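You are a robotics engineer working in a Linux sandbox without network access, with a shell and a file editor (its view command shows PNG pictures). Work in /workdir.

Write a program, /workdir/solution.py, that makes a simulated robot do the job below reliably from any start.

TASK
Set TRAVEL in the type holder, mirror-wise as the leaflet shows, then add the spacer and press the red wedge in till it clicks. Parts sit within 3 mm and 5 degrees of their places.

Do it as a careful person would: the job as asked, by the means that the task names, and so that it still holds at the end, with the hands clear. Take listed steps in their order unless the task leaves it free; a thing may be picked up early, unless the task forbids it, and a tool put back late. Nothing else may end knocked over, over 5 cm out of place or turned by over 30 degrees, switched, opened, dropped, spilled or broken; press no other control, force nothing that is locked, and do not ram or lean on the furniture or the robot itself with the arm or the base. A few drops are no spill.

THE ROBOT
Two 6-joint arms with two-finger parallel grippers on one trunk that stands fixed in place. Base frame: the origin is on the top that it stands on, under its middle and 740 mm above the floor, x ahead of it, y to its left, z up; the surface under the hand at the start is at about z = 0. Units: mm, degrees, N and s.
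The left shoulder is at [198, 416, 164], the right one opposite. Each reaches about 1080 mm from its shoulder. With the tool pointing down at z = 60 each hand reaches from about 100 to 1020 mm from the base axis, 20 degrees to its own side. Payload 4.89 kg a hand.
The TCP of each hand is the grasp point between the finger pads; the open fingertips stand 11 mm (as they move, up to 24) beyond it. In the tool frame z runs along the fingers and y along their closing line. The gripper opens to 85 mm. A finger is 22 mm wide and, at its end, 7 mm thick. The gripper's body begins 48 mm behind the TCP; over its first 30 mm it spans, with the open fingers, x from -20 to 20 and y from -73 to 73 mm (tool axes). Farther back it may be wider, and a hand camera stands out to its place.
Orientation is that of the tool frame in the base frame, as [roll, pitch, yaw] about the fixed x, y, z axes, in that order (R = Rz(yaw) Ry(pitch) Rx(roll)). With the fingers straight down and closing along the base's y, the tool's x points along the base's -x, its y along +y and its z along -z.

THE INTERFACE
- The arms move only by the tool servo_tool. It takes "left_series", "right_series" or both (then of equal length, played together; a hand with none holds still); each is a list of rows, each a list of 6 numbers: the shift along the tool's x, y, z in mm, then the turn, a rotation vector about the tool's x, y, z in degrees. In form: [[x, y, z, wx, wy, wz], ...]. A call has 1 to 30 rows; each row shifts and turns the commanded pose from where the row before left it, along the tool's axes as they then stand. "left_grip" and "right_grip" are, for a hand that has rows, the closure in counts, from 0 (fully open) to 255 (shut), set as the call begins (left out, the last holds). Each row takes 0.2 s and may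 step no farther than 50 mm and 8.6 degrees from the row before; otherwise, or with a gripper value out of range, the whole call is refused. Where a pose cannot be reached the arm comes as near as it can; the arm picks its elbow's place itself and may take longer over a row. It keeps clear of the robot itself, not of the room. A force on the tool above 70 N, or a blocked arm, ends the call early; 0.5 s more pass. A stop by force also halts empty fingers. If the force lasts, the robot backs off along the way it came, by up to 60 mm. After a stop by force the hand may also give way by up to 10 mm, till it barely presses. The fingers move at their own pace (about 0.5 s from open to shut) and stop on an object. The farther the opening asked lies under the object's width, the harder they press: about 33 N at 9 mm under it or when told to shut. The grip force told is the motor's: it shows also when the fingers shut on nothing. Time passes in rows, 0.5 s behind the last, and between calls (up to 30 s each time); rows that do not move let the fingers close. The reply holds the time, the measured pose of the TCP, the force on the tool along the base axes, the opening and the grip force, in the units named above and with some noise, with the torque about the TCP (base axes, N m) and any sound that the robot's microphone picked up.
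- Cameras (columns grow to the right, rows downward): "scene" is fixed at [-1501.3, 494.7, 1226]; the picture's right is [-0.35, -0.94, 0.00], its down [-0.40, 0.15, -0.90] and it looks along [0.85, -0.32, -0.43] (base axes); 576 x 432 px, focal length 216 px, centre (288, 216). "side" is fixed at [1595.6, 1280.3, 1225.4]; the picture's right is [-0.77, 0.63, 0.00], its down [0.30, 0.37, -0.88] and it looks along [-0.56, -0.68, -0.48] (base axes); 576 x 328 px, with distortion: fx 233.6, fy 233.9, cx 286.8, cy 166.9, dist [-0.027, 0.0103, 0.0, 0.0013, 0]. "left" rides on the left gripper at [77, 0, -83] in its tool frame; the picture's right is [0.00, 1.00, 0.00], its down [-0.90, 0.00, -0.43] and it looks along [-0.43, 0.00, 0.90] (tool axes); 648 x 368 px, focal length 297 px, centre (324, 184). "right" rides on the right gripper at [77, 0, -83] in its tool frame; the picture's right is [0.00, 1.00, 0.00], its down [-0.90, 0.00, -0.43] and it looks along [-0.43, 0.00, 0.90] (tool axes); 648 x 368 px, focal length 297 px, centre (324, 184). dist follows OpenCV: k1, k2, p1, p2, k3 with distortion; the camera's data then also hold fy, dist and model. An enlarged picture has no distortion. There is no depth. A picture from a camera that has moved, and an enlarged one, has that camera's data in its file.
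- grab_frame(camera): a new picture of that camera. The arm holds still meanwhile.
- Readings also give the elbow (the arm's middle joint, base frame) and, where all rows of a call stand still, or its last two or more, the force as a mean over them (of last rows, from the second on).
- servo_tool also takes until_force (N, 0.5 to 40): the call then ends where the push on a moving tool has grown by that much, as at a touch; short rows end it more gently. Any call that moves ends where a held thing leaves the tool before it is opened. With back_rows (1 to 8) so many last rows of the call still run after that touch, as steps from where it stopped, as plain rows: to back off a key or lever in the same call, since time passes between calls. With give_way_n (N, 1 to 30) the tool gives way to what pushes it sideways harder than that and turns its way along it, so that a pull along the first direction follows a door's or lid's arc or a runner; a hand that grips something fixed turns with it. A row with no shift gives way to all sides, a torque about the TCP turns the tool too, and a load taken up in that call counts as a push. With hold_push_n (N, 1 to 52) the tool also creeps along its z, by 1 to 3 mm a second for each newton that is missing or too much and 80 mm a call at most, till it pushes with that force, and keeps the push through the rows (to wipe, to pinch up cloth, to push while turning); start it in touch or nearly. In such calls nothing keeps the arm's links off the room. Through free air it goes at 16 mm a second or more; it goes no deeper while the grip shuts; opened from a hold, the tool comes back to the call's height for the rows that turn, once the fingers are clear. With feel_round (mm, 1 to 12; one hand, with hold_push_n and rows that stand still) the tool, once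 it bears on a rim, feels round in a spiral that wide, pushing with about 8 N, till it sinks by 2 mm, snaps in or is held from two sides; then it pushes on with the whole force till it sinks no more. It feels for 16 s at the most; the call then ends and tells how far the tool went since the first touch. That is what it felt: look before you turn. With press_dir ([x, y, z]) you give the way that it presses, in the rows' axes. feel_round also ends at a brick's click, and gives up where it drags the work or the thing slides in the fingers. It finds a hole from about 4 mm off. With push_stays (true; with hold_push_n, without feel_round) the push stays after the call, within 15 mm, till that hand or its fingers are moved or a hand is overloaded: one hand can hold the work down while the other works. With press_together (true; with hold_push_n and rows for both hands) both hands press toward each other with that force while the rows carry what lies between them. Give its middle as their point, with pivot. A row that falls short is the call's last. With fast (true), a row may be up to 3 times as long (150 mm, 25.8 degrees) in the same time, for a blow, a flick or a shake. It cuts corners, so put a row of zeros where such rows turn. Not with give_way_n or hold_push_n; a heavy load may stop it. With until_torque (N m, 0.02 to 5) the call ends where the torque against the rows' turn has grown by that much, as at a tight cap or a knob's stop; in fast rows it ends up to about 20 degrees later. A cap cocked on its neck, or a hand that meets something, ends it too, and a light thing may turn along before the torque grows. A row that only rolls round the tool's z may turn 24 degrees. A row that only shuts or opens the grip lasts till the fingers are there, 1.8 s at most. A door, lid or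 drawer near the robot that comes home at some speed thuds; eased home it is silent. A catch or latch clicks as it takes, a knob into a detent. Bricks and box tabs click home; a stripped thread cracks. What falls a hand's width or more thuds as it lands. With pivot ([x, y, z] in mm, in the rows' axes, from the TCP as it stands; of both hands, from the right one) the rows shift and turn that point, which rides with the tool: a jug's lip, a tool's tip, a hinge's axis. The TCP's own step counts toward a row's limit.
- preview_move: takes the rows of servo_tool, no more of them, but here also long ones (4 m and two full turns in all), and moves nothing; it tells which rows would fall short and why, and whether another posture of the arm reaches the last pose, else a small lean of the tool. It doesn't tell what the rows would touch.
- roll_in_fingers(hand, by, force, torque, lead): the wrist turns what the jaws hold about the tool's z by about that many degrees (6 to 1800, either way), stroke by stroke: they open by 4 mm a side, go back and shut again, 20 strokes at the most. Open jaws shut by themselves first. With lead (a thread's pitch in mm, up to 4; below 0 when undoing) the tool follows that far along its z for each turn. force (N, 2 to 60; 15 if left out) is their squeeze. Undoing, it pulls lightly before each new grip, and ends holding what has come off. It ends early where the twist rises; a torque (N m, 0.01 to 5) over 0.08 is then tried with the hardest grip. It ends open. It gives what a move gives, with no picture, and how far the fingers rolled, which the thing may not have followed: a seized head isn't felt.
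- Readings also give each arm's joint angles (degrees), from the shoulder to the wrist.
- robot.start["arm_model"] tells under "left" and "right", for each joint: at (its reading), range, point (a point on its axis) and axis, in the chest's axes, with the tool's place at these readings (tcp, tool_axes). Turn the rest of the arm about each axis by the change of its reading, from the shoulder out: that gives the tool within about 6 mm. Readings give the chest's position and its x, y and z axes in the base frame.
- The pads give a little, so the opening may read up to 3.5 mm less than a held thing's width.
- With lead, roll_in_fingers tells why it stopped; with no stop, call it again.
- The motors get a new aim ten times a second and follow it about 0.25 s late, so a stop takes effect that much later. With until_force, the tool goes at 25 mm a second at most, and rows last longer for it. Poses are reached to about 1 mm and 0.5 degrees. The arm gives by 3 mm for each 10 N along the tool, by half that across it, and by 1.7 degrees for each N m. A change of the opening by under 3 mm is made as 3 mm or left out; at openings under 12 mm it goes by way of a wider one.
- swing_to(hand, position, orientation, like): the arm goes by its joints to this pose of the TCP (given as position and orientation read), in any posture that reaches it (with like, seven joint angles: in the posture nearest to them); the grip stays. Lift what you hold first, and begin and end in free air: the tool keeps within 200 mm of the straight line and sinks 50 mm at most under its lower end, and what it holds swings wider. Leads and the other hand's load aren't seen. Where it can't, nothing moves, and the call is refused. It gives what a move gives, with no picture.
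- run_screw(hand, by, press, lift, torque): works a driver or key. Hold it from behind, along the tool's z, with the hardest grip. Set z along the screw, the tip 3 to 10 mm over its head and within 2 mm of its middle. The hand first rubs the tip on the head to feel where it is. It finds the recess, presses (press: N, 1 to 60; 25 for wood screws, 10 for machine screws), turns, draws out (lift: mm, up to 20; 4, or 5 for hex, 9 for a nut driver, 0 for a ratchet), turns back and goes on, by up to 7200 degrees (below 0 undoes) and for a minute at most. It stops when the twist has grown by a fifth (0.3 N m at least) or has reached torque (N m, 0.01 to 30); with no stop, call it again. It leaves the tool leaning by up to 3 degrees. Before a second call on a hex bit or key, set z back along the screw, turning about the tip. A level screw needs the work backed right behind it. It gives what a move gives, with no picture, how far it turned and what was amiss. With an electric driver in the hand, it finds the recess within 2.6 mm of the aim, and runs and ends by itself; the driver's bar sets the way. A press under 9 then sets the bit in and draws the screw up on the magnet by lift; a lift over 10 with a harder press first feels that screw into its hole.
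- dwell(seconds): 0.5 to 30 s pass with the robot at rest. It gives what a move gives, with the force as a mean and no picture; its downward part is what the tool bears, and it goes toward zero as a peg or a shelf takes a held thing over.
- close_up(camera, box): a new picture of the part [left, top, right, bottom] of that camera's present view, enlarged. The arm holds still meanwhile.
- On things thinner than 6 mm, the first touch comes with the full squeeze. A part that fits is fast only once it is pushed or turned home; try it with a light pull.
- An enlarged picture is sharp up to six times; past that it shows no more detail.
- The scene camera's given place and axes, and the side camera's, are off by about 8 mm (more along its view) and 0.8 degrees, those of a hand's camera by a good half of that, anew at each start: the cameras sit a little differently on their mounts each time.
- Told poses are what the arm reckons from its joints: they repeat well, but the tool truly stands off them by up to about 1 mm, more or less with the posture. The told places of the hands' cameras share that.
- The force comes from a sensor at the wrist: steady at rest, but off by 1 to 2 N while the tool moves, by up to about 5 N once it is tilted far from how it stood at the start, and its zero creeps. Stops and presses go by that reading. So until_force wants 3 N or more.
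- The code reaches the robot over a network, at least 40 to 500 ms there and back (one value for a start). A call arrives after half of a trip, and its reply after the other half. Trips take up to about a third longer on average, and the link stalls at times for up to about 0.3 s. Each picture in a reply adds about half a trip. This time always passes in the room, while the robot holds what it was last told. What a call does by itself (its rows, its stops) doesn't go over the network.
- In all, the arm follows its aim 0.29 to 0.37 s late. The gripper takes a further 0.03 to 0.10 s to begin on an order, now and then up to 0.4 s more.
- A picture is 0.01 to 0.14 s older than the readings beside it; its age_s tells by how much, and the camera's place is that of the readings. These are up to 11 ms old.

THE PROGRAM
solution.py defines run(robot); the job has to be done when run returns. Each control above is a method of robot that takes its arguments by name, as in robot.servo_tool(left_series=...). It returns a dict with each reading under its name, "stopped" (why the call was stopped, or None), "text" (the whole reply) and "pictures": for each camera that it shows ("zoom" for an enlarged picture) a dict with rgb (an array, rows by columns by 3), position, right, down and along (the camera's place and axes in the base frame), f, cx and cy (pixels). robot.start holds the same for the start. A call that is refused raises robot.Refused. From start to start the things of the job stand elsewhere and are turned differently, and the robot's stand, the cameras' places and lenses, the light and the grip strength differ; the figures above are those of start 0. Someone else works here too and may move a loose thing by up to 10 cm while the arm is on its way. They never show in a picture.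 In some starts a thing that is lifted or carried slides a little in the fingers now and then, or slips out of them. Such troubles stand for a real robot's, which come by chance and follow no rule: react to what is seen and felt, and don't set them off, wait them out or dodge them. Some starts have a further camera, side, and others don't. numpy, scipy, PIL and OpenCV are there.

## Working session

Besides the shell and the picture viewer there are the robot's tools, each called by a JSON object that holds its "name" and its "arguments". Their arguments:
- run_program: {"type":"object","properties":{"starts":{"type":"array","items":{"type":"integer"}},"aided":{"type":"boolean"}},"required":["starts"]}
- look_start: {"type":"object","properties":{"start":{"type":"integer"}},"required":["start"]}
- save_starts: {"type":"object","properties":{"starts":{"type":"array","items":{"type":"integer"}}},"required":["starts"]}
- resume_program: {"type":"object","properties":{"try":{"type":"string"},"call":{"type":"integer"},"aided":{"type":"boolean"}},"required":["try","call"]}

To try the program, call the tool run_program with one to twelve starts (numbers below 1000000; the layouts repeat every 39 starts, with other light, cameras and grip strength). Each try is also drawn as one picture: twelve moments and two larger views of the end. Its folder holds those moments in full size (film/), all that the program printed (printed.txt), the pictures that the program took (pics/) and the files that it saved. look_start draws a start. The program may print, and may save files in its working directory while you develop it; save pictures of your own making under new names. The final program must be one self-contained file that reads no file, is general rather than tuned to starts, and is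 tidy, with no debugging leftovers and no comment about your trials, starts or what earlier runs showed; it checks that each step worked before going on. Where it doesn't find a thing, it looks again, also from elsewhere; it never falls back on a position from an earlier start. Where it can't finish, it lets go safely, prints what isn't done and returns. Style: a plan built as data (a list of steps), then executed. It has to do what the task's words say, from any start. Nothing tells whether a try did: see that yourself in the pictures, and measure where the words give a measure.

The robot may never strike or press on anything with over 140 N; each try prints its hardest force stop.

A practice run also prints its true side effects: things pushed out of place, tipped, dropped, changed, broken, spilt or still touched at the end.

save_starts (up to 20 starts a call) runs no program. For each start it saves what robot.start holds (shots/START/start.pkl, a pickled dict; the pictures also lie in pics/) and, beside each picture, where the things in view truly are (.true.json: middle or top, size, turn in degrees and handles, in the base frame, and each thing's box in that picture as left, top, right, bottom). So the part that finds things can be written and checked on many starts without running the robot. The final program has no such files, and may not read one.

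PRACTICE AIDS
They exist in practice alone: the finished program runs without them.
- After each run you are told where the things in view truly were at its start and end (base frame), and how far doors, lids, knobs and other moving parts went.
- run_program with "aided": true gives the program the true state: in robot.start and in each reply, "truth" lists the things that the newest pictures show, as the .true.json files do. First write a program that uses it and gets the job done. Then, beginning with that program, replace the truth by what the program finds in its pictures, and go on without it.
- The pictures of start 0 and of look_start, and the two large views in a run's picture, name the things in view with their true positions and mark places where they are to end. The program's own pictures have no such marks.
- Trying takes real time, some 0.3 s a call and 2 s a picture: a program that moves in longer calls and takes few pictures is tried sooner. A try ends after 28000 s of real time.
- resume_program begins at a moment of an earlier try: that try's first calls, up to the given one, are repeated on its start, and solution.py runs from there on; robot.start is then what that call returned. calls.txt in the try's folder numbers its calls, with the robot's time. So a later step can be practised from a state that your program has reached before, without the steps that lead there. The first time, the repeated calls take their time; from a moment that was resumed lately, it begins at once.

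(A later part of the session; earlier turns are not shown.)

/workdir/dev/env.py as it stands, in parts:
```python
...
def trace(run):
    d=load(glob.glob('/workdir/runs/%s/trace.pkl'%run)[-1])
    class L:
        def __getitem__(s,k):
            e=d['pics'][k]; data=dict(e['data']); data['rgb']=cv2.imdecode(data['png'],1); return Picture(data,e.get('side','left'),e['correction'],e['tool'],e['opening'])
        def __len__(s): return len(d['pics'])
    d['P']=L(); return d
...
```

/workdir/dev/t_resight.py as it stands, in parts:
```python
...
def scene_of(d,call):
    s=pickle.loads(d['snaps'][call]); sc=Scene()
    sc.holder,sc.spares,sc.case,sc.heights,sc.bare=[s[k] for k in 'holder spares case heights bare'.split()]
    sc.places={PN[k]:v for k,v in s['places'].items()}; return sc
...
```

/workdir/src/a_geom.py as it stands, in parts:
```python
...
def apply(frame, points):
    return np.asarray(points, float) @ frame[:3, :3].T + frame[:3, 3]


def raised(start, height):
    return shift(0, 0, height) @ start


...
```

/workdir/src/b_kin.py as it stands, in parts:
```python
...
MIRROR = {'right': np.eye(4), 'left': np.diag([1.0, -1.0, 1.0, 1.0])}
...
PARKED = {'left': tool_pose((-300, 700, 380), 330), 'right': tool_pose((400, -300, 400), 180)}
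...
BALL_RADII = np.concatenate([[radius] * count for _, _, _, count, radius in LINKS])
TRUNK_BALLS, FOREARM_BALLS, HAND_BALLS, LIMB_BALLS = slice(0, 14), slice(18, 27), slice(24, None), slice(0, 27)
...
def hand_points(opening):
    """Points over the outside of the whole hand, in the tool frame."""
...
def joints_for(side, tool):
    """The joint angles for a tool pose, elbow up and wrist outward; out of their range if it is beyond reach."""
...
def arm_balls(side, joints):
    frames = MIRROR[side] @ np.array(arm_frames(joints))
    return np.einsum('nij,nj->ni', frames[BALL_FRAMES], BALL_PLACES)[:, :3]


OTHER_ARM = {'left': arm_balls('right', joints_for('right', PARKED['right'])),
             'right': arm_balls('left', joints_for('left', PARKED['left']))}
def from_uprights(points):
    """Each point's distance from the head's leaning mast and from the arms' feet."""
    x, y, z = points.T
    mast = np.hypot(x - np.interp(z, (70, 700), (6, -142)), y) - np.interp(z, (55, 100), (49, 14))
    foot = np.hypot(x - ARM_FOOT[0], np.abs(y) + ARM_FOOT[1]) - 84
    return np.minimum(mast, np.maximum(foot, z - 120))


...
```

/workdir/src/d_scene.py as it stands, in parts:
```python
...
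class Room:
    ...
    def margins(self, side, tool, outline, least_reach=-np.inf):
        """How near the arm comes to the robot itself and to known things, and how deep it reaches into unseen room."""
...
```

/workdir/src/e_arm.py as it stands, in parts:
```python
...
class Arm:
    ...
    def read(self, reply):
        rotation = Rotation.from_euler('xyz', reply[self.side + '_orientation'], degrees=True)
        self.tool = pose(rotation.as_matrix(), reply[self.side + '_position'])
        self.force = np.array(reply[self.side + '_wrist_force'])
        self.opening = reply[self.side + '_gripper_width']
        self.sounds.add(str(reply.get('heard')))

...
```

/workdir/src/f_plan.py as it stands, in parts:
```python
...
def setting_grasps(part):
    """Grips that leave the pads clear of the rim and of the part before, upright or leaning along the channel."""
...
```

{"name": "run_program", "arguments": {"starts": [20,34,36,37,38,0,3,7,10,13,32,1], "aided": true}}

```text
start 20: the program ran to its end; ended at 491 s after 249 calls; force stops 0; side effects: none; picture: runs/033_start20/film.png
truly, at the start (base frame, mm): brass letter t type middle [437.0, 370.0, 17.0], turned -112.0 degrees; brass letter r type middle [429.0, 237.0, 17.0], turned 68.0 degrees; brass letter a type middle [516.0, 338.0, 17.0], turned 68.0 degrees; brass letter v type middle [421.0, 331.0, 17.0], turned -112.0 degrees; brass letter e type middle [500.0, 299.0, 17.0], turned -112.0 degrees; brass letter l type middle [477.0, 354.0, 17.0], turned -22.0 degrees; brass letter n type middle [461.0, 315.0, 17.0], turned -112.0 degrees; brass letter w type middle [405.0, 293.0, 17.0], turned 68.0 degrees; brass letter p type middle [445.0, 276.0, 17.0], turned -112.0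 degrees; type case middle [453.0, 296.0, 6.0], turned -112.0 degrees; brass letter y type middle [389.0, 254.0, 17.0], turned -112.0 degrees; brass letter f type middle [484.0, 260.0, 17.0], turned -112.0 degrees; brass letter k type middle [468.0, 221.0, 17.0], turned -22.0 degrees; foil stamp leaflet middle [483.0, -24.0, 133.0], turned -135.0 degrees
truly, at the end (base frame, mm): brass letter t type middle [219.0, 120.0, 38.0], turned -135.0 degrees; brass letter r type middle [230.0, 131.0, 38.0], turned -135.0 degrees; brass letter a type middle [242.0, 143.0, 38.0], turned -135.0 degrees; brass letter v type middle [253.0, 155.0, 38.0], turned -135.0 degrees; brass letter e type middle [264.0, 165.0, 38.0], turned -135.0 degrees; brass letter l type middle [274.0, 176.0, 38.0], turned -135.0 degrees; steel spacer middle [284.0, 185.0, 36.0], turned -135.0 degrees; red locking wedge middle [294.0, 195.0, 37.0], turned -135.0 degrees; brass letter y type middle [389.0, 254.0, 17.0], turned -112.0 degrees; brass letter w type middle [405.0, 293.0, 17.0], turned 68.0 degrees; brass letter k type middle [468.0, 221.0, 17.0], turned -22.0 degrees; brass letter p type middle [445.0, 276.0, 17.0], turned -112.0 degrees; type case middle [453.0, 296.0, 6.0], turned -112.0 degrees; brass letter f type middle [484.0, 260.0, 17.0], turned -112.0 degrees; foil stamp leaflet middle [483.0, -24.0, 133.0], turned -135.0 degrees; brass letter n type middle [461.0, 315.0, 17.0], turned -112.0 degrees
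TRAVEL is set and the wedge has clicked in.
78 pics 395s swing 5

start 34: the program ran to its end; ended at 782 s after 341 calls; force stops 0; side effects: none; picture: runs/033_start34/film.png
truly, at the start (base frame, mm): brass letter a type middle [234.0, 648.0, 17.0], turned 97.0 degrees; brass letter e type middle [239.0, 606.0, 17.0], turned -83.0 degrees; foil order slip middle [485.0, 80.0, 0.0], turned -96.0 degrees; passport cover middle [360.0, 85.0, 5.0], turned -94.0 degrees; wooden palm middle [370.0, -163.0, 57.0], turned -90.0 degrees; palm block middle [370.0, -168.0, 15.0], turned -90.0 degrees; foil stamp leaflet middle [476.0, 402.0, 133.0], turned -74.0 degrees; finger block middle [235.0, -135.0, 10.0], turned -90.0 degrees
truly, at the end (base frame, mm): brass letter t type middle [270.0, 340.0, 38.0], turned -90.0 degrees; brass letter r type middle [270.0, 356.0, 38.0], turned -90.0 degrees; brass letter a type middle [270.0, 372.0, 38.0], turned -90.0 degrees; brass letter v type middle [270.0, 388.0, 38.0], turned -90.0 degrees; brass letter e type middle [270.0, 404.0, 38.0], turned -90.0 degrees; brass letter l type middle [270.0, 418.0, 38.0], turned -90.0 degrees; steel spacer middle [270.0, 431.0, 36.0], turned -90.0 degrees; red locking wedge middle [270.0, 446.0, 37.0], turned -90.0 degrees; brass letter k type middle [250.0, 523.0, 17.0], turned 7.0 degrees; brass letter y type middle [164.0, 513.0, 17.0], turned -83.0 degrees; foil stamp leaflet middle [476.0, 402.0, 133.0], turned -74.0 degrees; brass letter p type middle [202.0, 559.0, 17.0], turned -83.0 degrees; brass letter f type middle [244.0, 565.0, 17.0], turned -83.0 degrees; brass letter w type middle [159.0, 554.0, 17.0], turned 97.0 degrees; type case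 middle [199.0, 580.0, 6.0], turned -83.0 degrees; brass letter n type middle [197.0, 601.0, 17.0], turned -83.0 degrees
TRAVEL is set and the wedge has clicked in.
98 pics 546s swing 180

start 36: the program ran to its end; ended at 527 s after 250 calls; force stops 0; side effects: none; picture: runs/033_start36/film.png
truly, at the start (base frame, mm): brass letter t type middle [326.0, 621.0, 17.0], turned -82.0 degrees; brass letter r type middle [385.0, 502.0, 17.0], turned 98.0 degrees; brass letter a type middle [411.0, 632.0, 17.0], turned 98.0 degrees; brass letter v type middle [331.0, 579.0, 17.0], turned -82.0 degrees; brass letter e type middle [416.0, 591.0, 17.0], turned -82.0 degrees; brass letter l type middle [368.0, 627.0, 17.0], turned 8.0 degrees; passport cover middle [410.0, 35.0, 5.0], turned -94.0 degrees; foil order slip middle [535.0, 30.0, 0.0], turned -96.0 degrees; wooden thumb middle [285.0, -89.0, 44.0], turned -90.0 degrees; wooden palm middle [420.0, -213.0, 57.0], turned -90.0 degrees; medium wooden finger middle [285.0, -139.0, 50.0], turned -90.0 degrees; palm block middle [420.0, -218.0, 15.0], turned -90.0 degrees; short wooden finger middle [285.0, -185.0, 42.0], turned -90.0 degrees; long wooden finger middle [285.0, -231.0, 56.0], turned -90.0 degrees; finger block middle [285.0, -185.0, 10.0], turned -90.0 degrees; medium wooden finger middle [285.0, -277.0, 50.0], turned -90.0 degrees
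truly, at the end (base frame, mm): brass letter t type middle [320.0, 290.0, 38.0], turned -90.0 degrees; brass letter r type middle [320.0, 306.0, 38.0], turned -90.0 degrees; brass letter a type middle [320.0, 322.0, 38.0], turned -90.0 degrees; brass letter v type middle [320.0, 338.0, 38.0], turned -90.0 degrees; brass letter e type middle [320.0, 354.0, 38.0], turned -90.0 degrees; brass letter l type middle [320.0, 368.0, 38.0], turned -90.0 degrees; steel spacer middle [320.0, 381.0, 36.0], turned -90.0 degrees; red locking wedge middle [320.0, 396.0, 37.0], turned -89.0 degrees; brass letter y type middle [342.0, 496.0, 17.0], turned -82.0 degrees; brass letter k type middle [428.0, 507.0, 17.0], turned 8.0 degrees; brass letter w type middle [337.0, 538.0, 17.0], turned 98.0 degrees; brass letter p type middle [379.0, 543.0, 17.0], turned -82.0 degrees; brass letter f type middle [422.0, 549.0, 17.0], turned -82.0 degrees; type case middle [377.0, 564.0, 6.0], turned -82.0 degrees; foil stamp leaflet middle [608.0, 356.0, 133.0], turned -93.0 degrees; brass letter n type middle [374.0, 585.0, 17.0], turned -82.0 degrees
TRAVEL is set and the wedge has clicked in.
82 pics 389s swing 180

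start 37: the program ran to its end; ended at 711 s after 324 calls; force stops 0; side effects: none; picture: runs/033_start37/film.png
truly, at the start (base frame, mm): brass letter t type middle [244.0, 727.0, 17.0], turned -123.0 degrees; brass letter r type middle [212.0, 598.0, 17.0], turned 57.0 degrees; brass letter a type middle [316.0, 681.0, 17.0], turned 57.0 degrees; brass letter v type middle [221.0, 692.0, 17.0], turned -123.0 degrees; brass letter e type middle [294.0, 645.0, 17.0], turned -123.0 degrees; brass letter l type middle [280.0, 704.0, 17.0], turned -33.0 degrees; steel spacer middle [276.0, 349.0, 10.0], turned -131.0 degrees; brass letter n type middle [257.0, 669.0, 17.0], turned -123.0 degrees; brass letter p type middle [235.0, 633.0, 17.0], turned -123.0 degrees; type case middle [246.0, 651.0, 6.0], turned -123.0 degrees; brass letter w type middle [199.0, 656.0, 17.0], turned 57.0 degrees; brass letter f type middle [271.0, 610.0, 17.0], turned -123.0 degrees; brass letter y type middle [176.0, 621.0, 17.0], turned -123.0 degrees; wooden palm middle [320.0, -113.0, 57.0], turned -90.0 degrees; brass letter k type middle [249.0, 575.0, 17.0], turned -33.0 degrees; foil order slip middle [435.0, 130.0, 0.0], turned -96.0 degrees
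truly, at the end (base frame, mm): brass letter t type middle [220.0, 390.0, 38.0], turned -90.0 degrees; brass letter r type middle [220.0, 406.0, 38.0], turned -90.0 degrees; brass letter a type middle [220.0, 422.0, 38.0], turned -90.0 degrees; brass letter v type middle [220.0, 439.0, 38.0], turned -90.0 degrees; brass letter e type middle [220.0, 454.0, 38.0], turned -91.0 degrees; brass letter l type middle [330.0, 270.0, 12.0], turned 58.0 degrees; steel spacer middle [276.0, 349.0, 10.0], turned -131.0 degrees; red locking wedge middle [166.0, 299.0, 4.0], turned -39.0 degrees; foil order slip middle [435.0, 130.0, 0.0], turned -96.0 degrees; passport cover middle [310.0, 135.0, 5.0], turned -94.0 degrees; foil stamp leaflet middle [495.0, 439.0, 133.0], turned -89.0 degrees; wooden palm middle [320.0, -113.0, 57.0], turned -90.0 degrees; palm block middle [320.0, -118.0, 15.0], turned -90.0 degrees; short wooden finger middle [185.0, -85.0, 42.0], turned -90.0 degrees; finger block middle [185.0, -85.0, 10.0], turned -90.0 degrees; long wooden finger middle [185.0, -131.0, 56.0], turned -90.0 degrees
set the L: no grip will take it to its place
set the L: no grip will take it to its place
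set the L: no grip will take it to its place
Not done: set the L; set the spacer; check the word and the spacer; set the wedge; press the wedge in till it clicks; check the locked holder
113 pics 514s swing 180

start 38: the program ran to its end; ended at 486 s after 252 calls; force stops 0; side effects: none; picture: runs/033_start38/film.png
truly, at the start (base frame, mm): brass letter t type middle [433.0, 434.0, 17.0], turned -165.0 degrees; brass letter r type middle [322.0, 360.0, 17.0], turned 15.0 degrees; brass letter a type middle [455.0, 351.0, 17.0], turned 15.0 degrees; brass letter v type middle [392.0, 423.0, 17.0], turned -165.0 degrees; brass letter e type middle [414.0, 340.0, 17.0], turned -165.0 degrees; brass letter l type middle [444.0, 392.0, 17.0], turned -75.0 degrees; steel spacer middle [162.0, 170.0, 10.0], turned 30.0 degrees; red locking wedge middle [324.0, 160.0, 4.0], turned 178.0 degrees; foil stamp leaflet middle [451.0, 10.0, 133.0], turned -139.0 degrees
truly, at the end (base frame, mm): brass letter t type middle [219.0, 120.0, 38.0], turned -135.0 degrees; brass letter r type middle [230.0, 131.0, 38.0], turned -135.0 degrees; brass letter a type middle [242.0, 143.0, 38.0], turned -135.0 degrees; brass letter v type middle [253.0, 155.0, 38.0], turned -135.0 degrees; brass letter e type middle [264.0, 165.0, 38.0], turned -135.0 degrees; brass letter l type middle [275.0, 176.0, 38.0], turned -135.0 degrees; steel spacer middle [284.0, 185.0, 36.0], turned 45.0 degrees; red locking wedge middle [294.0, 195.0, 37.0], turned -135.0 degrees; brass letter k type middle [333.0, 318.0, 17.0], turned -75.0 degrees; foil stamp leaflet middle [451.0, 10.0, 133.0], turned -139.0 degrees; brass letter f type middle [374.0, 329.0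, 17.0], turned -165.0 degrees; brass letter p type middle [363.0, 370.0, 17.0], turned -165.0 degrees; brass letter y type middle [311.0, 401.0, 17.0], turned -165.0 degrees; type case middle [383.0, 376.0, 6.0], turned -165.0 degrees; brass letter n type middle [403.0, 381.0, 17.0], turned -165.0 degrees; brass letter w type middle [352.0, 412.0, 17.0], turned 15.0 degrees
TRAVEL is set and the wedge has clicked in.
72 pics 388s swing 5

start 0: the program ran to its end; ended at 560 s after 304 calls; force stops 0; side effects: none; picture: runs/033_start0/film.png
truly, at the start (base frame, mm): brass letter t type middle [277.0, 689.0, 17.0], turned -72.0 degrees; brass letter r type middle [356.0, 582.0, 17.0], turned 108.0 degrees; brass letter a type middle [359.0, 715.0, 17.0], turned 108.0 degrees; brass letter v type middle [289.0, 649.0, 17.0], turned -72.0 degrees; brass letter e type middle [371.0, 675.0, 17.0], turned -72.0 degrees; brass letter l type middle [318.0, 702.0, 17.0], turned 18.0 degrees; steel spacer middle [364.0, 285.0, 10.0], turned -24.0 degrees; wooden palm middle [420.0, -163.0, 57.0], turned -90.0 degrees; passport cover middle [410.0, 85.0, 5.0], turned -94.0 degrees; foil order slip middle [535.0, 80.0, 0.0], turned -96.0 degrees; palm block middle [420.0, -168.0, 15.0], turned -90.0 degrees; finger block middle [285.0, -135.0, 10.0], turned -90.0 degrees; brass letter n type middle [330.0, 662.0, 17.0], turned -72.0 degrees
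truly, at the end (base frame, mm): brass letter t type middle [320.0, 340.0, 38.0], turned -90.0 degrees; brass letter r type middle [320.0, 356.0, 38.0], turned -90.0 degrees; brass letter a type middle [320.0, 372.0, 38.0], turned -90.0 degrees; brass letter v type middle [320.0, 388.0, 38.0], turned -90.0 degrees; brass letter e type middle [320.0, 404.0, 38.0], turned -90.0 degrees; brass letter l type middle [320.0, 418.0, 38.0], turned -90.0 degrees; steel spacer middle [320.0, 431.0, 36.0], turned 90.0 degrees; red locking wedge middle [320.0, 446.0, 37.0], turned -90.0 degrees; brass letter y type middle [315.0, 569.0, 17.0], turned -72.0 degrees; brass letter w type middle [302.0, 609.0, 17.0], turned 108.0 degrees; brass letter k type middle [397.0, 595.0, 17.0], turned 18.0 degrees; brass letter p type middle [343.0, 622.0, 17.0], turned -72.0 degrees; brass letter f type middle [384.0, 635.0, 17.0], turned -72.0 degrees; type case middle [337.0, 642.0, 6.0], turned -72.0 degrees; brass letter n type middle [330.0, 662.0, 17.0], turned -72.0 degrees; foil stamp leaflet middle [580.0, 458.0, 133.0], turned -93.0 degrees
set the wedge: stopped in row 22 (right hand): the held thing left the tool; the commanded pose is now the measured one
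set the wedge: stopped in row 6 (right hand): the held thing left the tool; the commanded pose is now the measured one
TRAVEL is set and the wedge has clicked in.
103 pics 437s swing 180

start 3: the program ran to its end; ended at 1043 s after 439 calls; force stops 0; side effects: none; picture: runs/033_start3/film.png
truly, at the start (base frame, mm): brass letter t type middle [293.0, 618.0, 17.0], turned -79.0 degrees; brass letter r type middle [359.0, 503.0, 17.0], turned 101.0 degrees; brass letter a type middle [378.0, 635.0, 17.0], turned 101.0 degrees; brass letter v type middle [301.0, 577.0, 17.0], turned -79.0 degrees; brass letter e type middle [386.0, 593.0, 17.0], turned -79.0 degrees; brass letter l type middle [336.0, 626.0, 17.0], turned 11.0 degrees; steel spacer middle [178.0, 316.0, 10.0], turned -142.0 degrees; red locking wedge middle [299.0, 197.0, 4.0], turned 43.0 degrees; passport cover middle [410.0, 35.0, 5.0], turned -94.0 degrees; foil order slip middle [535.0, 30.0, 0.0], turned -96.0 degrees; wooden thumb middle [285.0, -89.0, 44.0], turned -90.0 degrees; wooden palm middle [420.0, -213.0, 57.0], turned -90.0 degrees; medium wooden finger middle [285.0, -139.0, 50.0], turned -90.0 degrees; palm block middle [420.0, -218.0, 15.0], turned -90.0 degrees; short wooden finger middle [285.0, -185.0, 42.0], turned -90.0 degrees; long wooden finger middle [285.0, -231.0, 56.0], turned -90.0 degrees
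truly, at the end (base frame, mm): brass letter t type middle [320.0, 290.0, 38.0], turned -90.0 degrees; brass letter r type middle [320.0, 306.0, 38.0], turned -90.0 degrees; brass letter a type middle [320.0, 322.0, 38.0], turned -90.0 degrees; brass letter v type middle [320.0, 338.0, 38.0], turned -90.0 degrees; brass letter e type middle [320.0, 354.0, 38.0], turned -90.0 degrees; brass letter l type middle [320.0, 368.0, 38.0], turned -90.0 degrees; steel spacer middle [320.0, 381.0, 36.0], turned 90.0 degrees; red locking wedge middle [320.0, 396.0, 37.0], turned -90.0 degrees; brass letter y type middle [317.0, 495.0, 17.0], turned -79.0 degrees; brass letter k type middle [402.0, 511.0, 17.0], turned 11.0 degrees; brass letter w type middle [309.0, 536.0, 17.0], turned 101.0 degrees; brass letter p type middle [351.0, 544.0, 17.0], turned -79.0 degrees; brass letter f type middle [394.0, 552.0, 17.0], turned -79.0 degrees; type case middle [347.0, 565.0, 6.0], turned -79.0 degrees; foil stamp leaflet middle [609.0, 339.0, 133.0], turned -92.0 degrees; brass letter n type middle [344.0, 585.0, 17.0], turned -79.0 degrees
set the spacer: stopped in row 5 (right hand): the held thing left the tool; the commanded pose is now the measured one
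set the spacer: stopped in row 26 (left hand): the held thing left the tool; the commanded pose is now the measured one
set the spacer: stopped in row 7 (right hand): the held thing left the tool; the commanded pose is now the measured one
set the spacer: stopped in row 3 (left hand): the held thing left the tool; the commanded pose is now the measured one
set the spacer: it is no longer where it was
TRAVEL is set and the wedge has clicked in.
155 pics 679s swing 180

start 7: the program ran to its end; ended at 574 s after 275 calls; force stops 0; side effects: none; picture: runs/033_start7/film.png
truly, at the start (base frame, mm): brass letter t type middle [298.0, 586.0, 17.0], turned -84.0 degrees; brass letter r type middle [355.0, 465.0, 17.0], turned 96.0 degrees; brass letter a type middle [384.0, 595.0, 17.0], turned 96.0 degrees; brass letter v type middle [303.0, 544.0, 17.0], turned -84.0 degrees; brass letter e type middle [388.0, 553.0, 17.0], turned -84.0 degrees; brass letter l type middle [341.0, 590.0, 17.0], turned 6.0 degrees; passport cover middle [410.0, 35.0, 5.0], turned -94.0 degrees; foil order slip middle [535.0, 30.0, 0.0], turned -96.0 degrees; foil stamp leaflet middle [564.0, 399.0, 133.0], turned -88.0 degrees; wooden palm middle [420.0, -213.0, 57.0], turned -90.0 degrees; palm block middle [420.0, -218.0, 15.0], turned -90.0 degrees
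truly, at the end (base frame, mm): brass letter t type middle [320.0, 290.0, 38.0], turned -90.0 degrees; brass letter r type middle [320.0, 306.0, 38.0], turned -90.0 degrees; brass letter a type middle [320.0, 322.0, 38.0], turned -90.0 degrees; brass letter v type middle [320.0, 338.0, 38.0], turned -90.0 degrees; brass letter e type middle [320.0, 354.0, 38.0], turned -90.0 degrees; brass letter l type middle [320.0, 368.0, 38.0], turned -90.0 degrees; steel spacer middle [320.0, 381.0, 36.0], turned 90.0 degrees; red locking wedge middle [320.0, 396.0, 37.0], turned -89.0 degrees; brass letter y type middle [312.0, 460.0, 17.0], turned -84.0 degrees; brass letter k type middle [398.0, 470.0, 17.0], turned 6.0 degrees; brass letter w type middle [307.0, 502.0, 17.0], turned 96.0 degrees; brass letter p type middle [350.0, 507.0, 17.0], turned -84.0 degrees; brass letter f type middle [393.0, 512.0, 17.0], turned -84.0 degrees; type case middle [348.0, 528.0, 6.0], turned -84.0 degrees; foil stamp leaflet middle [564.0, 399.0, 133.0], turned -88.0 degrees; brass letter n type middle [346.0, 549.0, 17.0], turned -84.0 degrees
TRAVEL is set and the wedge has clicked in.
89 pics 424s swing 180

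start 10: the program ran to its end; ended at 532 s after 254 calls; force stops 0; side effects: none; picture: runs/033_start10/film.png
truly, at the start (base frame, mm): brass letter t type middle [373.0, 462.0, 17.0], turned -144.0 degrees; brass letter a type middle [423.0, 392.0, 17.0], turned 36.0 degrees; brass letter v type middle [339.0, 437.0, 17.0], turned -144.0 degrees; brass letter e type middle [389.0, 368.0, 17.0], turned -144.0 degrees; brass letter l type middle [398.0, 427.0, 17.0], turned -54.0 degrees; foil stamp leaflet middle [479.0, 73.0, 133.0], turned -153.0 degrees
truly, at the end (base frame, mm): brass letter t type middle [219.0, 120.0, 38.0], turned -135.0 degrees; brass letter r type middle [230.0, 131.0, 38.0], turned -135.0 degrees; brass letter a type middle [242.0, 143.0, 38.0], turned -135.0 degrees; brass letter v type middle [254.0, 154.0, 38.0], turned -135.0 degrees; brass letter e type middle [264.0, 165.0, 38.0], turned -135.0 degrees; brass letter l type middle [275.0, 175.0, 38.0], turned -135.0 degrees; steel spacer middle [284.0, 185.0, 36.0], turned 45.0 degrees; red locking wedge middle [294.0, 195.0, 37.0], turned -135.0 degrees; brass letter k type middle [321.0, 319.0, 17.0], turned -54.0 degrees; foil stamp leaflet middle [479.0, 73.0, 133.0], turned -153.0 degrees; brass letter f type middle [355.0, 343.0, 17.0], turned -144.0 degrees; brass letter p type middle [330.0, 378.0, 17.0], turned -144.0 degrees; brass letter y type middle [271.0, 388.0, 17.0], turned -144.0 degrees; type case middle [347.0, 390.0, 6.0], turned -144.0 degrees; brass letter w type middle [305.0, 413.0, 17.0], turned 36.0 degrees; brass letter n type middle [364.0, 403.0, 17.0], turned -144.0 degrees
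TRAVEL is set and the wedge has clicked in.
79 pics 409s swing 5

start 13: the program ran to its end; ended at 532 s after 255 calls; force stops 0; side effects: none; picture: runs/033_start13/film.png
truly, at the start (base frame, mm): brass letter t type middle [333.0, 488.0, 17.0], turned -111.0 degrees; brass letter r type middle [328.0, 355.0, 17.0], turned 69.0 degrees; brass letter a type middle [413.0, 458.0, 17.0], turned 69.0 degrees; brass letter v type middle [318.0, 449.0, 17.0], turned -111.0 degrees; brass letter e type middle [398.0, 418.0, 17.0], turned -111.0 degrees; brass letter l type middle [373.0, 473.0, 17.0], turned -21.0 degrees; foil stamp leaflet middle [520.0, 37.0, 133.0], turned -134.0 degrees
truly, at the end (base frame, mm): brass letter t type middle [219.0, 120.0, 38.0], turned -135.0 degrees; brass letter r type middle [230.0, 131.0, 38.0], turned -135.0 degrees; brass letter a type middle [242.0, 143.0, 38.0], turned -135.0 degrees; brass letter v type middle [253.0, 155.0, 38.0], turned -135.0 degrees; brass letter e type middle [264.0, 165.0, 38.0], turned -135.0 degrees; brass letter l type middle [274.0, 176.0, 38.0], turned -135.0 degrees; steel spacer middle [284.0, 185.0, 36.0], turned 45.0 degrees; red locking wedge middle [294.0, 195.0, 37.0], turned -135.0 degrees; brass letter k type middle [368.0, 340.0, 17.0], turned -21.0 degrees; brass letter y type middle [288.0, 371.0, 17.0], turned -111.0 degrees; foil stamp leaflet middle [520.0, 37.0, 133.0], turned -134.0 degrees; brass letter p type middle [343.0, 395.0, 17.0], turned -111.0 degrees; brass letter f type middle [383.0, 379.0, 17.0], turned -111.0 degrees; brass letter w type middle [303.0, 410.0, 17.0], turned 69.0 degrees; type case middle [350.0, 414.0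, 6.0], turned -111.0 degrees; brass letter n type middle [358.0, 434.0, 17.0], turned -111.0 degrees
TRAVEL is set and the wedge has clicked in.
77 pics 431s swing 5

start 32: the program ran to its end; ended at 629 s after 296 calls; force stops 0; side effects: none; picture: runs/033_start32/film.png
truly, at the start (base frame, mm): brass letter t type middle [313.0, 637.0, 17.0], turned -69.0 degrees; brass letter r type middle [399.0, 536.0, 17.0], turned 111.0 degrees; brass letter a type middle [393.0, 669.0, 17.0], turned 111.0 degrees; brass letter v type middle [328.0, 598.0, 17.0], turned -69.0 degrees; brass letter e type middle [408.0, 629.0, 17.0], turned -69.0 degrees; brass letter l type middle [353.0, 653.0, 17.0], turned 21.0 degrees; steel spacer middle [375.0, 273.0, 10.0], turned 73.0 degrees; red locking wedge middle [213.0, 352.0, 4.0], turned -85.0 degrees; brass letter y type middle [359.0, 520.0, 17.0], turned -69.0 degrees; brass letter w type middle [343.0, 559.0, 17.0], turned 111.0 degrees; brass letter p type middle [383.0, 575.0, 17.0], turned -69.0 degrees; brass letter n type middle [368.0, 614.0, 17.0], turned -69.0 degrees; brass letter k type middle [439.0, 551.0, 17.0], turned 21.0 degrees; brass letter f type middle [423.0, 590.0, 17.0], turned -69.0 degrees; type case middle [376.0, 594.0, 6.0], turned -69.0 degrees; passport cover middle [410.0, 35.0, 5.0], turned -94.0 degrees
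truly, at the end (base frame, mm): brass letter t type middle [320.0, 290.0, 38.0], turned -90.0 degrees; brass letter r type middle [320.0, 306.0, 38.0], turned -90.0 degrees; brass letter a type middle [320.0, 322.0, 38.0], turned -90.0 degrees; brass letter v type middle [320.0, 338.0, 38.0], turned -90.0 degrees; brass letter e type middle [320.0, 354.0, 38.0], turned -90.0 degrees; brass letter l type middle [320.0, 368.0, 38.0], turned -90.0 degrees; steel spacer middle [320.0, 381.0, 36.0], turned 90.0 degrees; red locking wedge middle [320.0, 396.0, 37.0], turned -90.0 degrees; brass letter y type middle [359.0, 520.0, 17.0], turned -69.0 degrees; brass letter w type middle [343.0, 559.0, 17.0], turned 111.0 degrees; brass letter k type middle [439.0, 551.0, 17.0], turned 21.0 degrees; brass letter p type middle [383.0, 575.0, 17.0], turned -69.0 degrees; foil stamp leaflet middle [612.0, 341.0, 133.0], turned -88.0 degrees; type case middle [376.0, 594.0, 6.0], turned -69.0 degrees; brass letter f type middle [423.0, 590.0, 17.0], turned -69.0 degrees; brass letter n type middle [368.0, 614.0, 17.0], turned -69.0 degrees
set the E: the fingers are 5.9 mm apart: the part is not squarely between them
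TRAVEL is set and the wedge has clicked in.
103 pics 465s swing 180

start 1: the program ran to its end; ended at 631 s after 292 calls; force stops 0; side effects: none; picture: runs/033_start1/film.png
truly, at the start (base frame, mm): brass letter t type middle [357.0, 439.0, 17.0], turned -106.0 degrees; brass letter r type middle [364.0, 306.0, 17.0], turned 74.0 degrees; brass letter a type middle [440.0, 415.0, 17.0], turned 74.0 degrees; brass letter v type middle [346.0, 399.0, 17.0], turned -106.0 degrees; brass letter e type middle [428.0, 375.0, 17.0], turned -106.0 degrees; brass letter l type middle [398.0, 427.0, 17.0], turned -16.0 degrees; brass letter n type middle [387.0, 387.0, 17.0], turned -106.0 degrees; type case middle [381.0, 367.0, 6.0], turned -106.0 degrees; brass letter f type middle [417.0, 335.0, 17.0], turned -106.0 degrees; brass letter p type middle [375.0, 347.0, 17.0], turned -106.0 degrees; brass letter w type middle [334.0, 358.0, 17.0], turned 74.0 degrees; brass letter k type middle [405.0, 294.0, 17.0], turned -16.0 degrees; brass letter y type middle [323.0, 318.0, 17.0], turned -106.0 degrees
truly, at the end (base frame, mm): brass letter v type middle [253.0, 155.0, 38.0], turned -135.0 degrees; brass letter e type middle [264.0, 165.0, 38.0], turned -135.0 degrees; brass letter l type middle [275.0, 176.0, 38.0], turned -135.0 degrees; steel spacer middle [284.0, 185.0, 36.0], turned -135.0 degrees; red locking wedge middle [92.0, 264.0, 9.0], turned -82.0 degrees; brass letter y type middle [323.0, 318.0, 17.0], turned -106.0 degrees; brass letter w type middle [334.0, 358.0, 17.0], turned 74.0 degrees; brass letter p type middle [375.0, 347.0, 17.0], turned -106.0 degrees; foil stamp leaflet middle [461.0, 89.0, 133.0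], turned -137.0 degrees; passport cover middle [103.0, -124.0, 5.0], turned -139.0 degrees; type case middle [381.0, 367.0, 6.0], turned -106.0 degrees; brass letter n type middle [387.0, 387.0, 17.0], turned -106.0 degrees; foil order slip middle [187.0, -216.0, 0.0], turned -141.0 degrees
set the R: stopped in row 6 (left hand): the held thing left the tool; the commanded pose is now the measured one
set the wedge: stopped in row 24 (left hand): the held thing left the tool; the commanded pose is now the measured one
set the wedge: no grip will take it to its place
set the wedge: no grip will take it to its place
set the wedge: no grip will take it to its place
Not done: set the wedge; press the wedge in till it clicks; check the locked holder
120 pics 501s swing 5
```

```bash
cd /workdir && grep -n "next_move\|TROUBLE\|STEP set the L" runs/033_start37/log.txt | cut -c1-180 | tail -22; grep -n "next_move\|TROUBLE\|STEP set the wedge\|confirms.*wedge" runs/033_start1/log.txt | cut -c1-180 | tail -22; cat > /tmp/t.py <<'E'
exec(open('/workdir/dev/t_resight.py').read().split("if __name__")[0])
d=trace('033_start37'); call=[c for c in d['snaps']][-5]; sc=scene_of(d,call); part=PN['L']; sc.places.pop(part,None)
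room=sc.room(part); place=sc.holder@part.place
for g in setting_grasps(part):
    print(int(g.cost),short if 0 else Rotation.from_matrix(g.tool[:3,:3]).as_euler('xyz',degrees=True).round(),[ (s,[np.array(room.margins(s,raised(place@g.tool,h),hand_points(25))).round() for h in (0,50)]) for s in MIRROR])
E
python /tmp/t.py
```

```text
195: 112.2    next_move  -> [left,[243.1 726.5   5. ][   0.     0.  -122.7],G([ 0.   0.  32.2][180.   0.  90.] w15 c0),[330. 270.   0.][ 0.  0. 60.]]
222: 134.2    next_move  -> [right,[330. 270.   0.][ 0.  0. 60.],G([-4.   0.  37.2][180.   0. 180.] w17 c0),None]
327: 185.4    next_move  -> [left,[211.5 597.4   5. ][ 0.   0.  57.4],G([ 5.5  0.  31.5][180.  15.   0.] w17 c15),[330.  270.   -0.1][   0.    0. -150.]]
360: 219.2    next_move  -> [right,[330.  270.   -0.1][   0.    0. -150.],G([-1.1  0.  38. ][180.  10.   0.] w17 c10),None]
390: 245.1    next_move  -> [left,[315.4 680.3   4.9][ 0.   0.  57.6],G([ 0.   0.  32.2][180.   0.  90.] w17 c0),[330.  270.   -0.1][  0.   0. 120.]]
420: 274.2    next_move  -> [right,[330.  270.   -0.1][  0.   0. 120.],G([ 1.2  0.  38.4][180. -20. 180.] w17 c20),None]
453: 306.2    next_move  -> [left,[220.5 691.2   4.9][   0.     0.  -122.7],G([ 0.   0.  32.2][180.   0.  90.] w16 c0),[330.  270.   -0.1][  0.   0. 120.]]
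483: 336.2    next_move  -> [right,[330.  270.   -0.1][  0.   0. 120.],G([ 3.4  0.  36.8][180. -40. 180.] w17 c45),None]
516: 371.2    next_move  -> [left,[292.9 645.    5. ][   0.     0.  -122.6],G([ 0.   0.  32.2][180.   0.   0.] w17 c0),[330.  270.   -0.1][  0.   0. 150.]]
546: 396.3    next_move  -> [right,[330.  270.   -0.1][  0.   0. 150.],G([ 3.   0.  36.8][180. -40. 180.] w17 c45),None]
577: 429.3 STEP set the L call 262
579: 431.0    next_move  -> [left,[279.2 703.4   4.9][  0.    0.  -32.5],G([-0.   0.  32.1][180.   0.  90.] w14 c0),[330.  270.   -0.1][ 0.   0.  57.5]]
610: 465.5 STEP set the L call 282
612: 465.7    next_move  -> None
614: 465.7 TROUBLE set the L no grip will take it to its place
618: 466.4 STEP set the L call 283
644: 487.5    next_move  -> None
646: 487.5 TROUBLE set the L no grip will take it to its place
650: 488.5 STEP set the L call 303
676: 512.6    next_move  -> None
678: 512.6 TROUBLE set the L no grip will take it to its place
286: 235.7    next_move  -> [left,[439.5 415.    4.8][ 0.   0.  74.2],G([ 0.   9.  32.2][180.   0.  90.] w17 c9),[ 70.  170.   -0.2][  0.   0. 120.]]
311: 256.4    next_move  -> [left,[ 70.  170.   -0.2][  0.   0. 120.],G([-3.2  0.  37.2][180.   0.   0.] w17 c0),None]
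343: 283.6    next_move  -> [left,[345.5 398.2   4.9][   0.    0. -106.],G([-3.8  0.  37.2][180.   0. 180.] w17 c0),None]
372: 309.6    next_move  -> [left,[428.  374.7   4.9][   0.     0.  -105.7],G([-4.2  0.  37.2][180.   0. 180.] w17 c0),None]
400: 335.2    next_move  -> [left,[398.2 426.8   4.9][  0.   0. -16.],G([-4.5  0.  37.2][180.   0. 180.] w17 c0),None]
428: 361.0    next_move  -> [left,[97.5 84.4 -0. ][  0.1  -0.4 -71.6],G([-5.5  0.  37.2][180.   0. 180.] w17 c0),None]
472: 388.0 STEP set the wedge call 227
474: 388.8    next_move  -> [left,[178.4 184.4   2. ][ -0.  -77.1  28.6],G([17.9  0.  33.4][180.   38.5   0. ] w17 c39),[ 90.  140.   -0.2][ 0.  0. 30.]]
478: 392.1      confirms pic84 wedge Fit([178.9 184.3   1.8][  0.  -77.1  28.7] 1.00 72)  True 
486: 400.6 TROUBLE set the wedge stopped in row 24 (left hand): the held thing left the tool; the commanded pose is now the measured one
492: 401.9 STEP set the wedge call 236
530: 424.4      confirms pic89 wedge Fit([ 80.6 262.1   8. ][-90.    0.  -82.6] 0.88 227)  True 
533: 433.1    next_move  -> None
535: 433.1 TROUBLE set the wedge no grip will take it to its place
539: 436.7 STEP set the wedge call 256
559: 458.2      confirms pic100 wedge Fit([ 80.6 262.2   8.2][-90.    0.  -82.4] 0.89 233)  True 
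562: 465.5    next_move  -> None
564: 465.5 TROUBLE set the wedge no grip will take it to its place
568: 468.4 STEP set the wedge call 273
588: 489.9      confirms pic111 wedge Fit([ 80.7 262.    8.2][-90.    0.  -82.4] 0.89 229)  True 
592: 498.1    next_move  -> None
594: 498.1 TROUBLE set the wedge no grip will take it to its place
52 [180.  40. 180.] [('right', [array([-inf,   0.,   0.]), array([-inf,   0.,   0.])]), ('left', [array([-inf,   0.,   0.]), array([-inf,   0.,   0.])])]
52 [180. -40.   0.] [('right', [array([-inf,   0.,   0.]), array([-inf,   0.,   0.])]), ('left', [array([ -18.,    3., -340.]), array([ -18.,   15., -390.])])]
40 [180.  30. 180.] [('right', [array([-inf,   0.,   0.]), array([-inf,   0.,   0.])]), ('left', [array([-inf,   0.,   0.]), array([-inf,   0.,   0.])])]
40 [180. -30.   0.] [('right', [array([-inf,   0.,   0.]), array([-inf,   0.,   0.])]), ('left', [array([ -38.,    3., -340.]), array([ -18.,   15., -390.])])]
24 [180.  20. 180.] [('right', [array([-inf,   0.,   0.]), array([-inf,   0.,   0.])]), ('left', [array([-inf,   0.,   0.]), array([-inf,   0.,   0.])])]
24 [180. -20.   0.] [('right', [array([-inf,   0.,   0.]), array([-inf,   0.,   0.])]), ('left', [array([ -58.,    3., -340.]), array([ -19.,   15., -390.])])]
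10 [180.  10. 180.] [('right', [array([-inf,   0.,   0.]), array([-inf,   0.,   0.])]), ('left', [array([-inf,   0.,   0.]), array([-inf,   0.,   0.])])]
10 [180. -10.   0.] [('right', [array([-inf,   0.,   0.]), array([-inf,   0.,   0.])]), ('left', [array([-inf,   0.,   0.]), array([-inf,   0.,   0.])])]
0 [180.   0. 180.] [('right', [array([ -13.,    2., -339.]), array([-inf,   0.,   0.])]), ('left', [array([-inf,   0.,   0.]), array([-inf,   0.,   0.])])]
0 [180.   0.   0.] [('right', [array([ -13.,    2., -339.]), array([-inf,   0.,   0.])]), ('left', [array([-inf,   0.,   0.]), array([-inf,   0.,   0.])])]
10 [180. -10. 180.] [('right', [array([  -3.,    3., -340.]), array([ -11.,   15., -390.])]), ('left', [array([-inf,   0.,   0.]), array([-inf,   0.,   0.])])]
10 [180.  10.   0.] [('right', [array([  -3.,    3., -340.]), array([ -11.,   15., -390.])]), ('left', [array([-inf,   0.,   0.]), array([-inf,   0.,   0.])])]
20 [180. -20. 180.] [('right', [array([   3.,    3., -340.]), array([  -6.,   15., -390.])]), ('left', [array([-inf,   0.,   0.]), array([-inf,   0.,   0.])])]
20 [180.  20.   0.] [('right', [array([   3.,    3., -340.]), array([  -6.,   15., -390.])]), ('left', [array([-inf,   0.,   0.]), array([-inf,   0.,   0.])])]
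32 [180. -30. 180.] [('right', [array([   6.,    3., -340.]), array([  -4.,   15., -390.])]), ('left', [array([-inf,   0.,   0.]), array([-inf,   0.,   0.])])]
32 [180.  30.   0.] [('right', [array([   6.,    3., -340.]), array([  -4.,   15., -390.])]), ('left', [array([-inf,   0.,   0.]), array([-inf,   0.,   0.])])]
46 [180. -40. 180.] [('right', [array([  9.,   3., -48.]), array([  -1.,   15., -390.])]), ('left', [array([-inf,   0.,   0.]), array([-inf,   0.,   0.])])]
46 [180.  40.   0.] [('right', [array([  9.,   3., -48.]), array([  -1.,   15., -390.])]), ('left', [array([-inf,   0.,   0.]), array([-inf,   0.,   0.])])]
```

```bash
cd /workdir && cat > /tmp/t.py <<'E'
exec(open('/workdir/dev/t_resight.py').read().split("if __name__")[0])
def parts(side,tool,op=25):
    j=joints_for(side,tool); balls=arm_balls(side,j); hand=apply(tool,hand_points(op)); radii=BALL_RADII
    own = cdist(balls[HAND_BALLS], balls[TRUNK_BALLS]) - radii[HAND_BALLS, None] - radii[TRUNK_BALLS]
    other = cdist(balls, OTHER_ARM[side]) - radii[:, None] - radii
    h = [cdist(hand, arm[TRUNK_BALLS]) - (radii[TRUNK_BALLS] - 6) for arm in (balls, OTHER_ARM[side])]
    forearm = from_uprights(balls[FOREARM_BALLS]) - radii[FOREARM_BALLS]
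    i=np.unravel_index(own.argmin(),own.shape); k=np.unravel_index(other.argmin(),other.shape)
    return '%s own %.0f (%d,%d) other %.0f (%d,%d) hand %.0f %.0f fa %.0f up %.0f'%(j.round(0),own.min(),i[0]+24,i[1],other.min(),*k,h[0].min(),h[1].min(),forearm.min(),from_uprights(hand).min())
if __name__=='__main__':
  d=trace('033_start37'); print(d['holder'][:3,3]); H=d['holder']
  for nm in ('L','spacer','wedge'):
    part=PN[nm]; place=H@part.place
    for g in setting_grasps(part)[8::2]:
        for h in (0,36,50): print(nm,int(g.cost),h,parts('right',raised(place@g.tool,h)))
  print(joints_for('left',PARKED['left']))
E
python /tmp/t.py; grep "next_move" runs/028_start24/log.txt | cut -c1-170 | tail -12
```

```text
[220.47 440.61  36.94]
L 0 0 [ 71.  73.  15.  88.  90. 161.] own 316 (26,13) other -13 (27,10) hand 439 -5 fa 114 up 21
L 0 36 [ 71.  77.   0.  77.  90. 161.] own 318 (26,13) other -17 (33,5) hand 425 -8 fa 150 up 32
L 0 50 [ 71.  77.   0.  77.  90. 161.] own 318 (26,13) other -17 (27,11) hand 426 -4 fa 158 up 41
L 10 0 [ 70.  61.  41. 112.  87. 161.] own 305 (26,13) other -3 (33,5) hand 428 1 fa 95 up 17
L 10 36 [ 70.  60.  38. 108.  87. 161.] own 307 (26,13) other -11 (33,5) hand 432 0 fa 131 up 29
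L 10 50 [ 70.  59.  37. 106.  87. 161.] own 307 (26,13) other -11 (33,5) hand 434 5 fa 145 up 38
L 20 0 [ 69.  56.  56. 130.  83. 161.] own 295 (26,13) other 3 (33,4) hand 402 8 fa 68 up 11
L 20 36 [ 69.  54.  54. 127.  83. 161.] own 296 (26,13) other -6 (33,4) hand 407 7 fa 104 up 28
L 20 50 [ 69.  53.  53. 125.  83. 161.] own 297 (26,13) other -6 (33,4) hand 409 11 fa 118 up 33
L 32 0 [ 68.  53.  66. 147.  79. 161.] own 286 (26,13) other 6 (33,4) hand 376 11 fa 46 up 11
L 32 36 [ 68.  51.  65. 144.  79. 161.] own 287 (26,13) other -3 (33,4) hand 381 9 fa 71 up 21
L 32 50 [ 68.  50.  64. 142.  79. 161.] own 288 (26,13) other -4 (33,4) hand 383 13 fa 85 up 27
L 46 0 [ 67.  53.  73. 164.  76. 162.] own 280 (26,13) other 9 (33,2) hand 350 18 fa 69 up 11
L 46 36 [ 67.  50.  72. 161.  76. 162.] own 280 (26,13) other 1 (33,4) hand 354 13 fa 69 up 18
L 46 50 [ 67.  49.  72. 159.  76. 162.] own 280 (26,13) other -1 (33,4) hand 356 16 fa 69 up 24
spacer 26 0 [ 70.  58.  51. 128.  83. 161.] own 298 (26,13) other -3 (33,5) hand 407 2 fa 68 up 13
spacer 26 36 [ 70.  56.  49. 124.  83. 161.] own 299 (26,13) other -12 (33,5) hand 412 1 fa 104 up 28
spacer 26 50 [ 70.  56.  48. 123.  83. 161.] own 300 (26,13) other -12 (33,5) hand 414 5 fa 118 up 32
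spacer 40 0 [ 69.  55.  62. 146.  80. 161.] own 289 (26,13) other 4 (33,5) hand 381 9 fa 36 up 11
spacer 40 36 [ 69.  53.  61. 142.  80. 161.] own 290 (26,13) other -6 (33,5) hand 386 7 fa 71 up 23
spacer 40 50 [ 69.  52.  60. 141.  80. 161.] own 291 (26,13) other -7 (33,5) hand 388 10 fa 85 up 29
wedge 0 0 [ 72.  80.   0.  80.  90. 162.] own 318 (26,13) other -21 (27,10) hand 449 -9 fa 111 up 28
wedge 0 36 [ 72.  78.   0.  78.  90. 162.] own 318 (26,13) other -24 (27,10) hand 450 -12 fa 144 up 37
wedge 0 50 [ 72.  77.   0.  77.  90. 162.] own 318 (26,13) other -25 (33,5) hand 451 -7 fa 153 up 42
wedge 10 0 [ 71.  67.  29. 106.  87. 161.] own 311 (26,13) other -13 (33,5) hand 438 -9 fa 95 up 21
wedge 10 36 [ 71.  66.  25. 101.  87. 161.] own 313 (26,13) other -22 (33,5) hand 442 -10 fa 131 up 34
wedge 10 50 [ 71.  66.  23.  99.  87. 161.] own 314 (26,13) other -21 (33,5) hand 444 -5 fa 145 up 38
wedge 20 0 [ 70.  60.  47. 126.  83. 161.] own 301 (26,13) other -8 (33,5) hand 411 -4 fa 68 up 16
wedge 20 36 [ 70.  58.  45. 122.  83. 161.] own 302 (26,13) other -17 (33,5) hand 416 -5 fa 104 up 28
wedge 20 50 [ 70.  58.  44. 121.  83. 161.] own 303 (26,13) other -18 (33,5) hand 418 -0 fa 118 up 34
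wedge 30 0 [ 69.  57.  59. 144.  80. 162.] own 292 (26,13) other -2 (33,5) hand 385 5 fa 35 up 13
wedge 30 36 [ 69.  55.  58. 141.  80. 162.] own 293 (26,13) other -12 (33,5) hand 390 3 fa 71 up 25
wedge 30 50 [ 69.  54.  57. 139.  80. 162.] own 294 (26,13) other -13 (33,5) hand 392 5 fa 85 up 31
wedge 45 0 [ 68.  56.  66. 161.  76. 163.] own 286 (26,13) other 5 (33,5) hand 359 11 fa 49 up 11
wedge 45 36 [ 68.  54.  66. 157.  76. 163.] own 286 (26,13) other -6 (33,5) hand 363 6 fa 49 up 18
wedge 45 50 [ 68.  53.  66. 156.  76. 163.] own 286 (26,13) other -8 (33,5) hand 365 9 fa 49 up 24
[-159.21   -7.35   92.01   84.66   90.     -9.21]
 796.0    next_move  -> [left,[159.2 664.4   5.1][  0.    0.  -81.9],G([ 0.   0.  32.2][180.   0.  90.] w16 c0),[320.  340.    0.3][ 0.  0. 60.]]
 825.1    next_move  -> [right,[320.1 341.2   0. ][ 0.   0.  60.2],G([-3.8  0.  37.2][180.   0. 180.] w17 c0),None]
 864.7    next_move  -> [right,[319.8 339.6   0.1][ 0.   0.  60.9],G([-3.8  0.  37.2][180.   0. 180.] w17 c0),None]
 900.1    next_move  -> [right,[320.  339.8   0. ][ 0.   0.  61.3],G([-1.3  0.  38.1][180. -10. 180.] w17 c10),None]
 921.6    next_move  -> [left,[244.4 676.2   5.1][  0.   0. -82.],G([ 0.   0.  32.1][180.   0. -90.] w15 c0),[320.  340.    0.3][   0.    0. -120.]]
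 946.3    next_move  -> [right,[320.1 340.8   0. ][   0.     0.  -119.9],G([-1.8  0.  38.2][180.  10.   0.] w17 c10),None]
 975.9    next_move  -> [right,[318.5 337.6   0.1][   0.     0.  -119.6],G([-1.8  0.  38.2][180.  10.   0.] w17 c10),None]
 997.7    next_move  -> [left,[196.  711.9   5. ][0. 0. 8.],G([ 0.   0.  32.1][180.   0. -90.] w14 c0),[320.  340.    0.3][   0.    0. -120.]]
1025.9    next_move  -> [right,[320.1 340.6   0.1][   0.     0.  -120.1],G([ 0.1  0.  38.3][180.  20.   0.] w17 c20),None]
1052.3    next_move  -> [right,[326.  223.6   0.8][  0.    0.  119.9],G([ 0.5  0.  37.9][180. -30. 180.] w17 c41),None]
1082.1    next_move  -> [right,[164.7 116.6   2.7][ -0.  -77.1 -81.4],G([17.9  0.  33.4][180.   38.5   0. ] w17 c39),[330.  310.    0.3][  0.   0. 180.]]
1100.8    next_move  -> [right,[329.  309.9   0. ][   0.     0.  -179.6],G([ 1.4  0.  37.9][180. -30. 180.] w17 c30),None]
```

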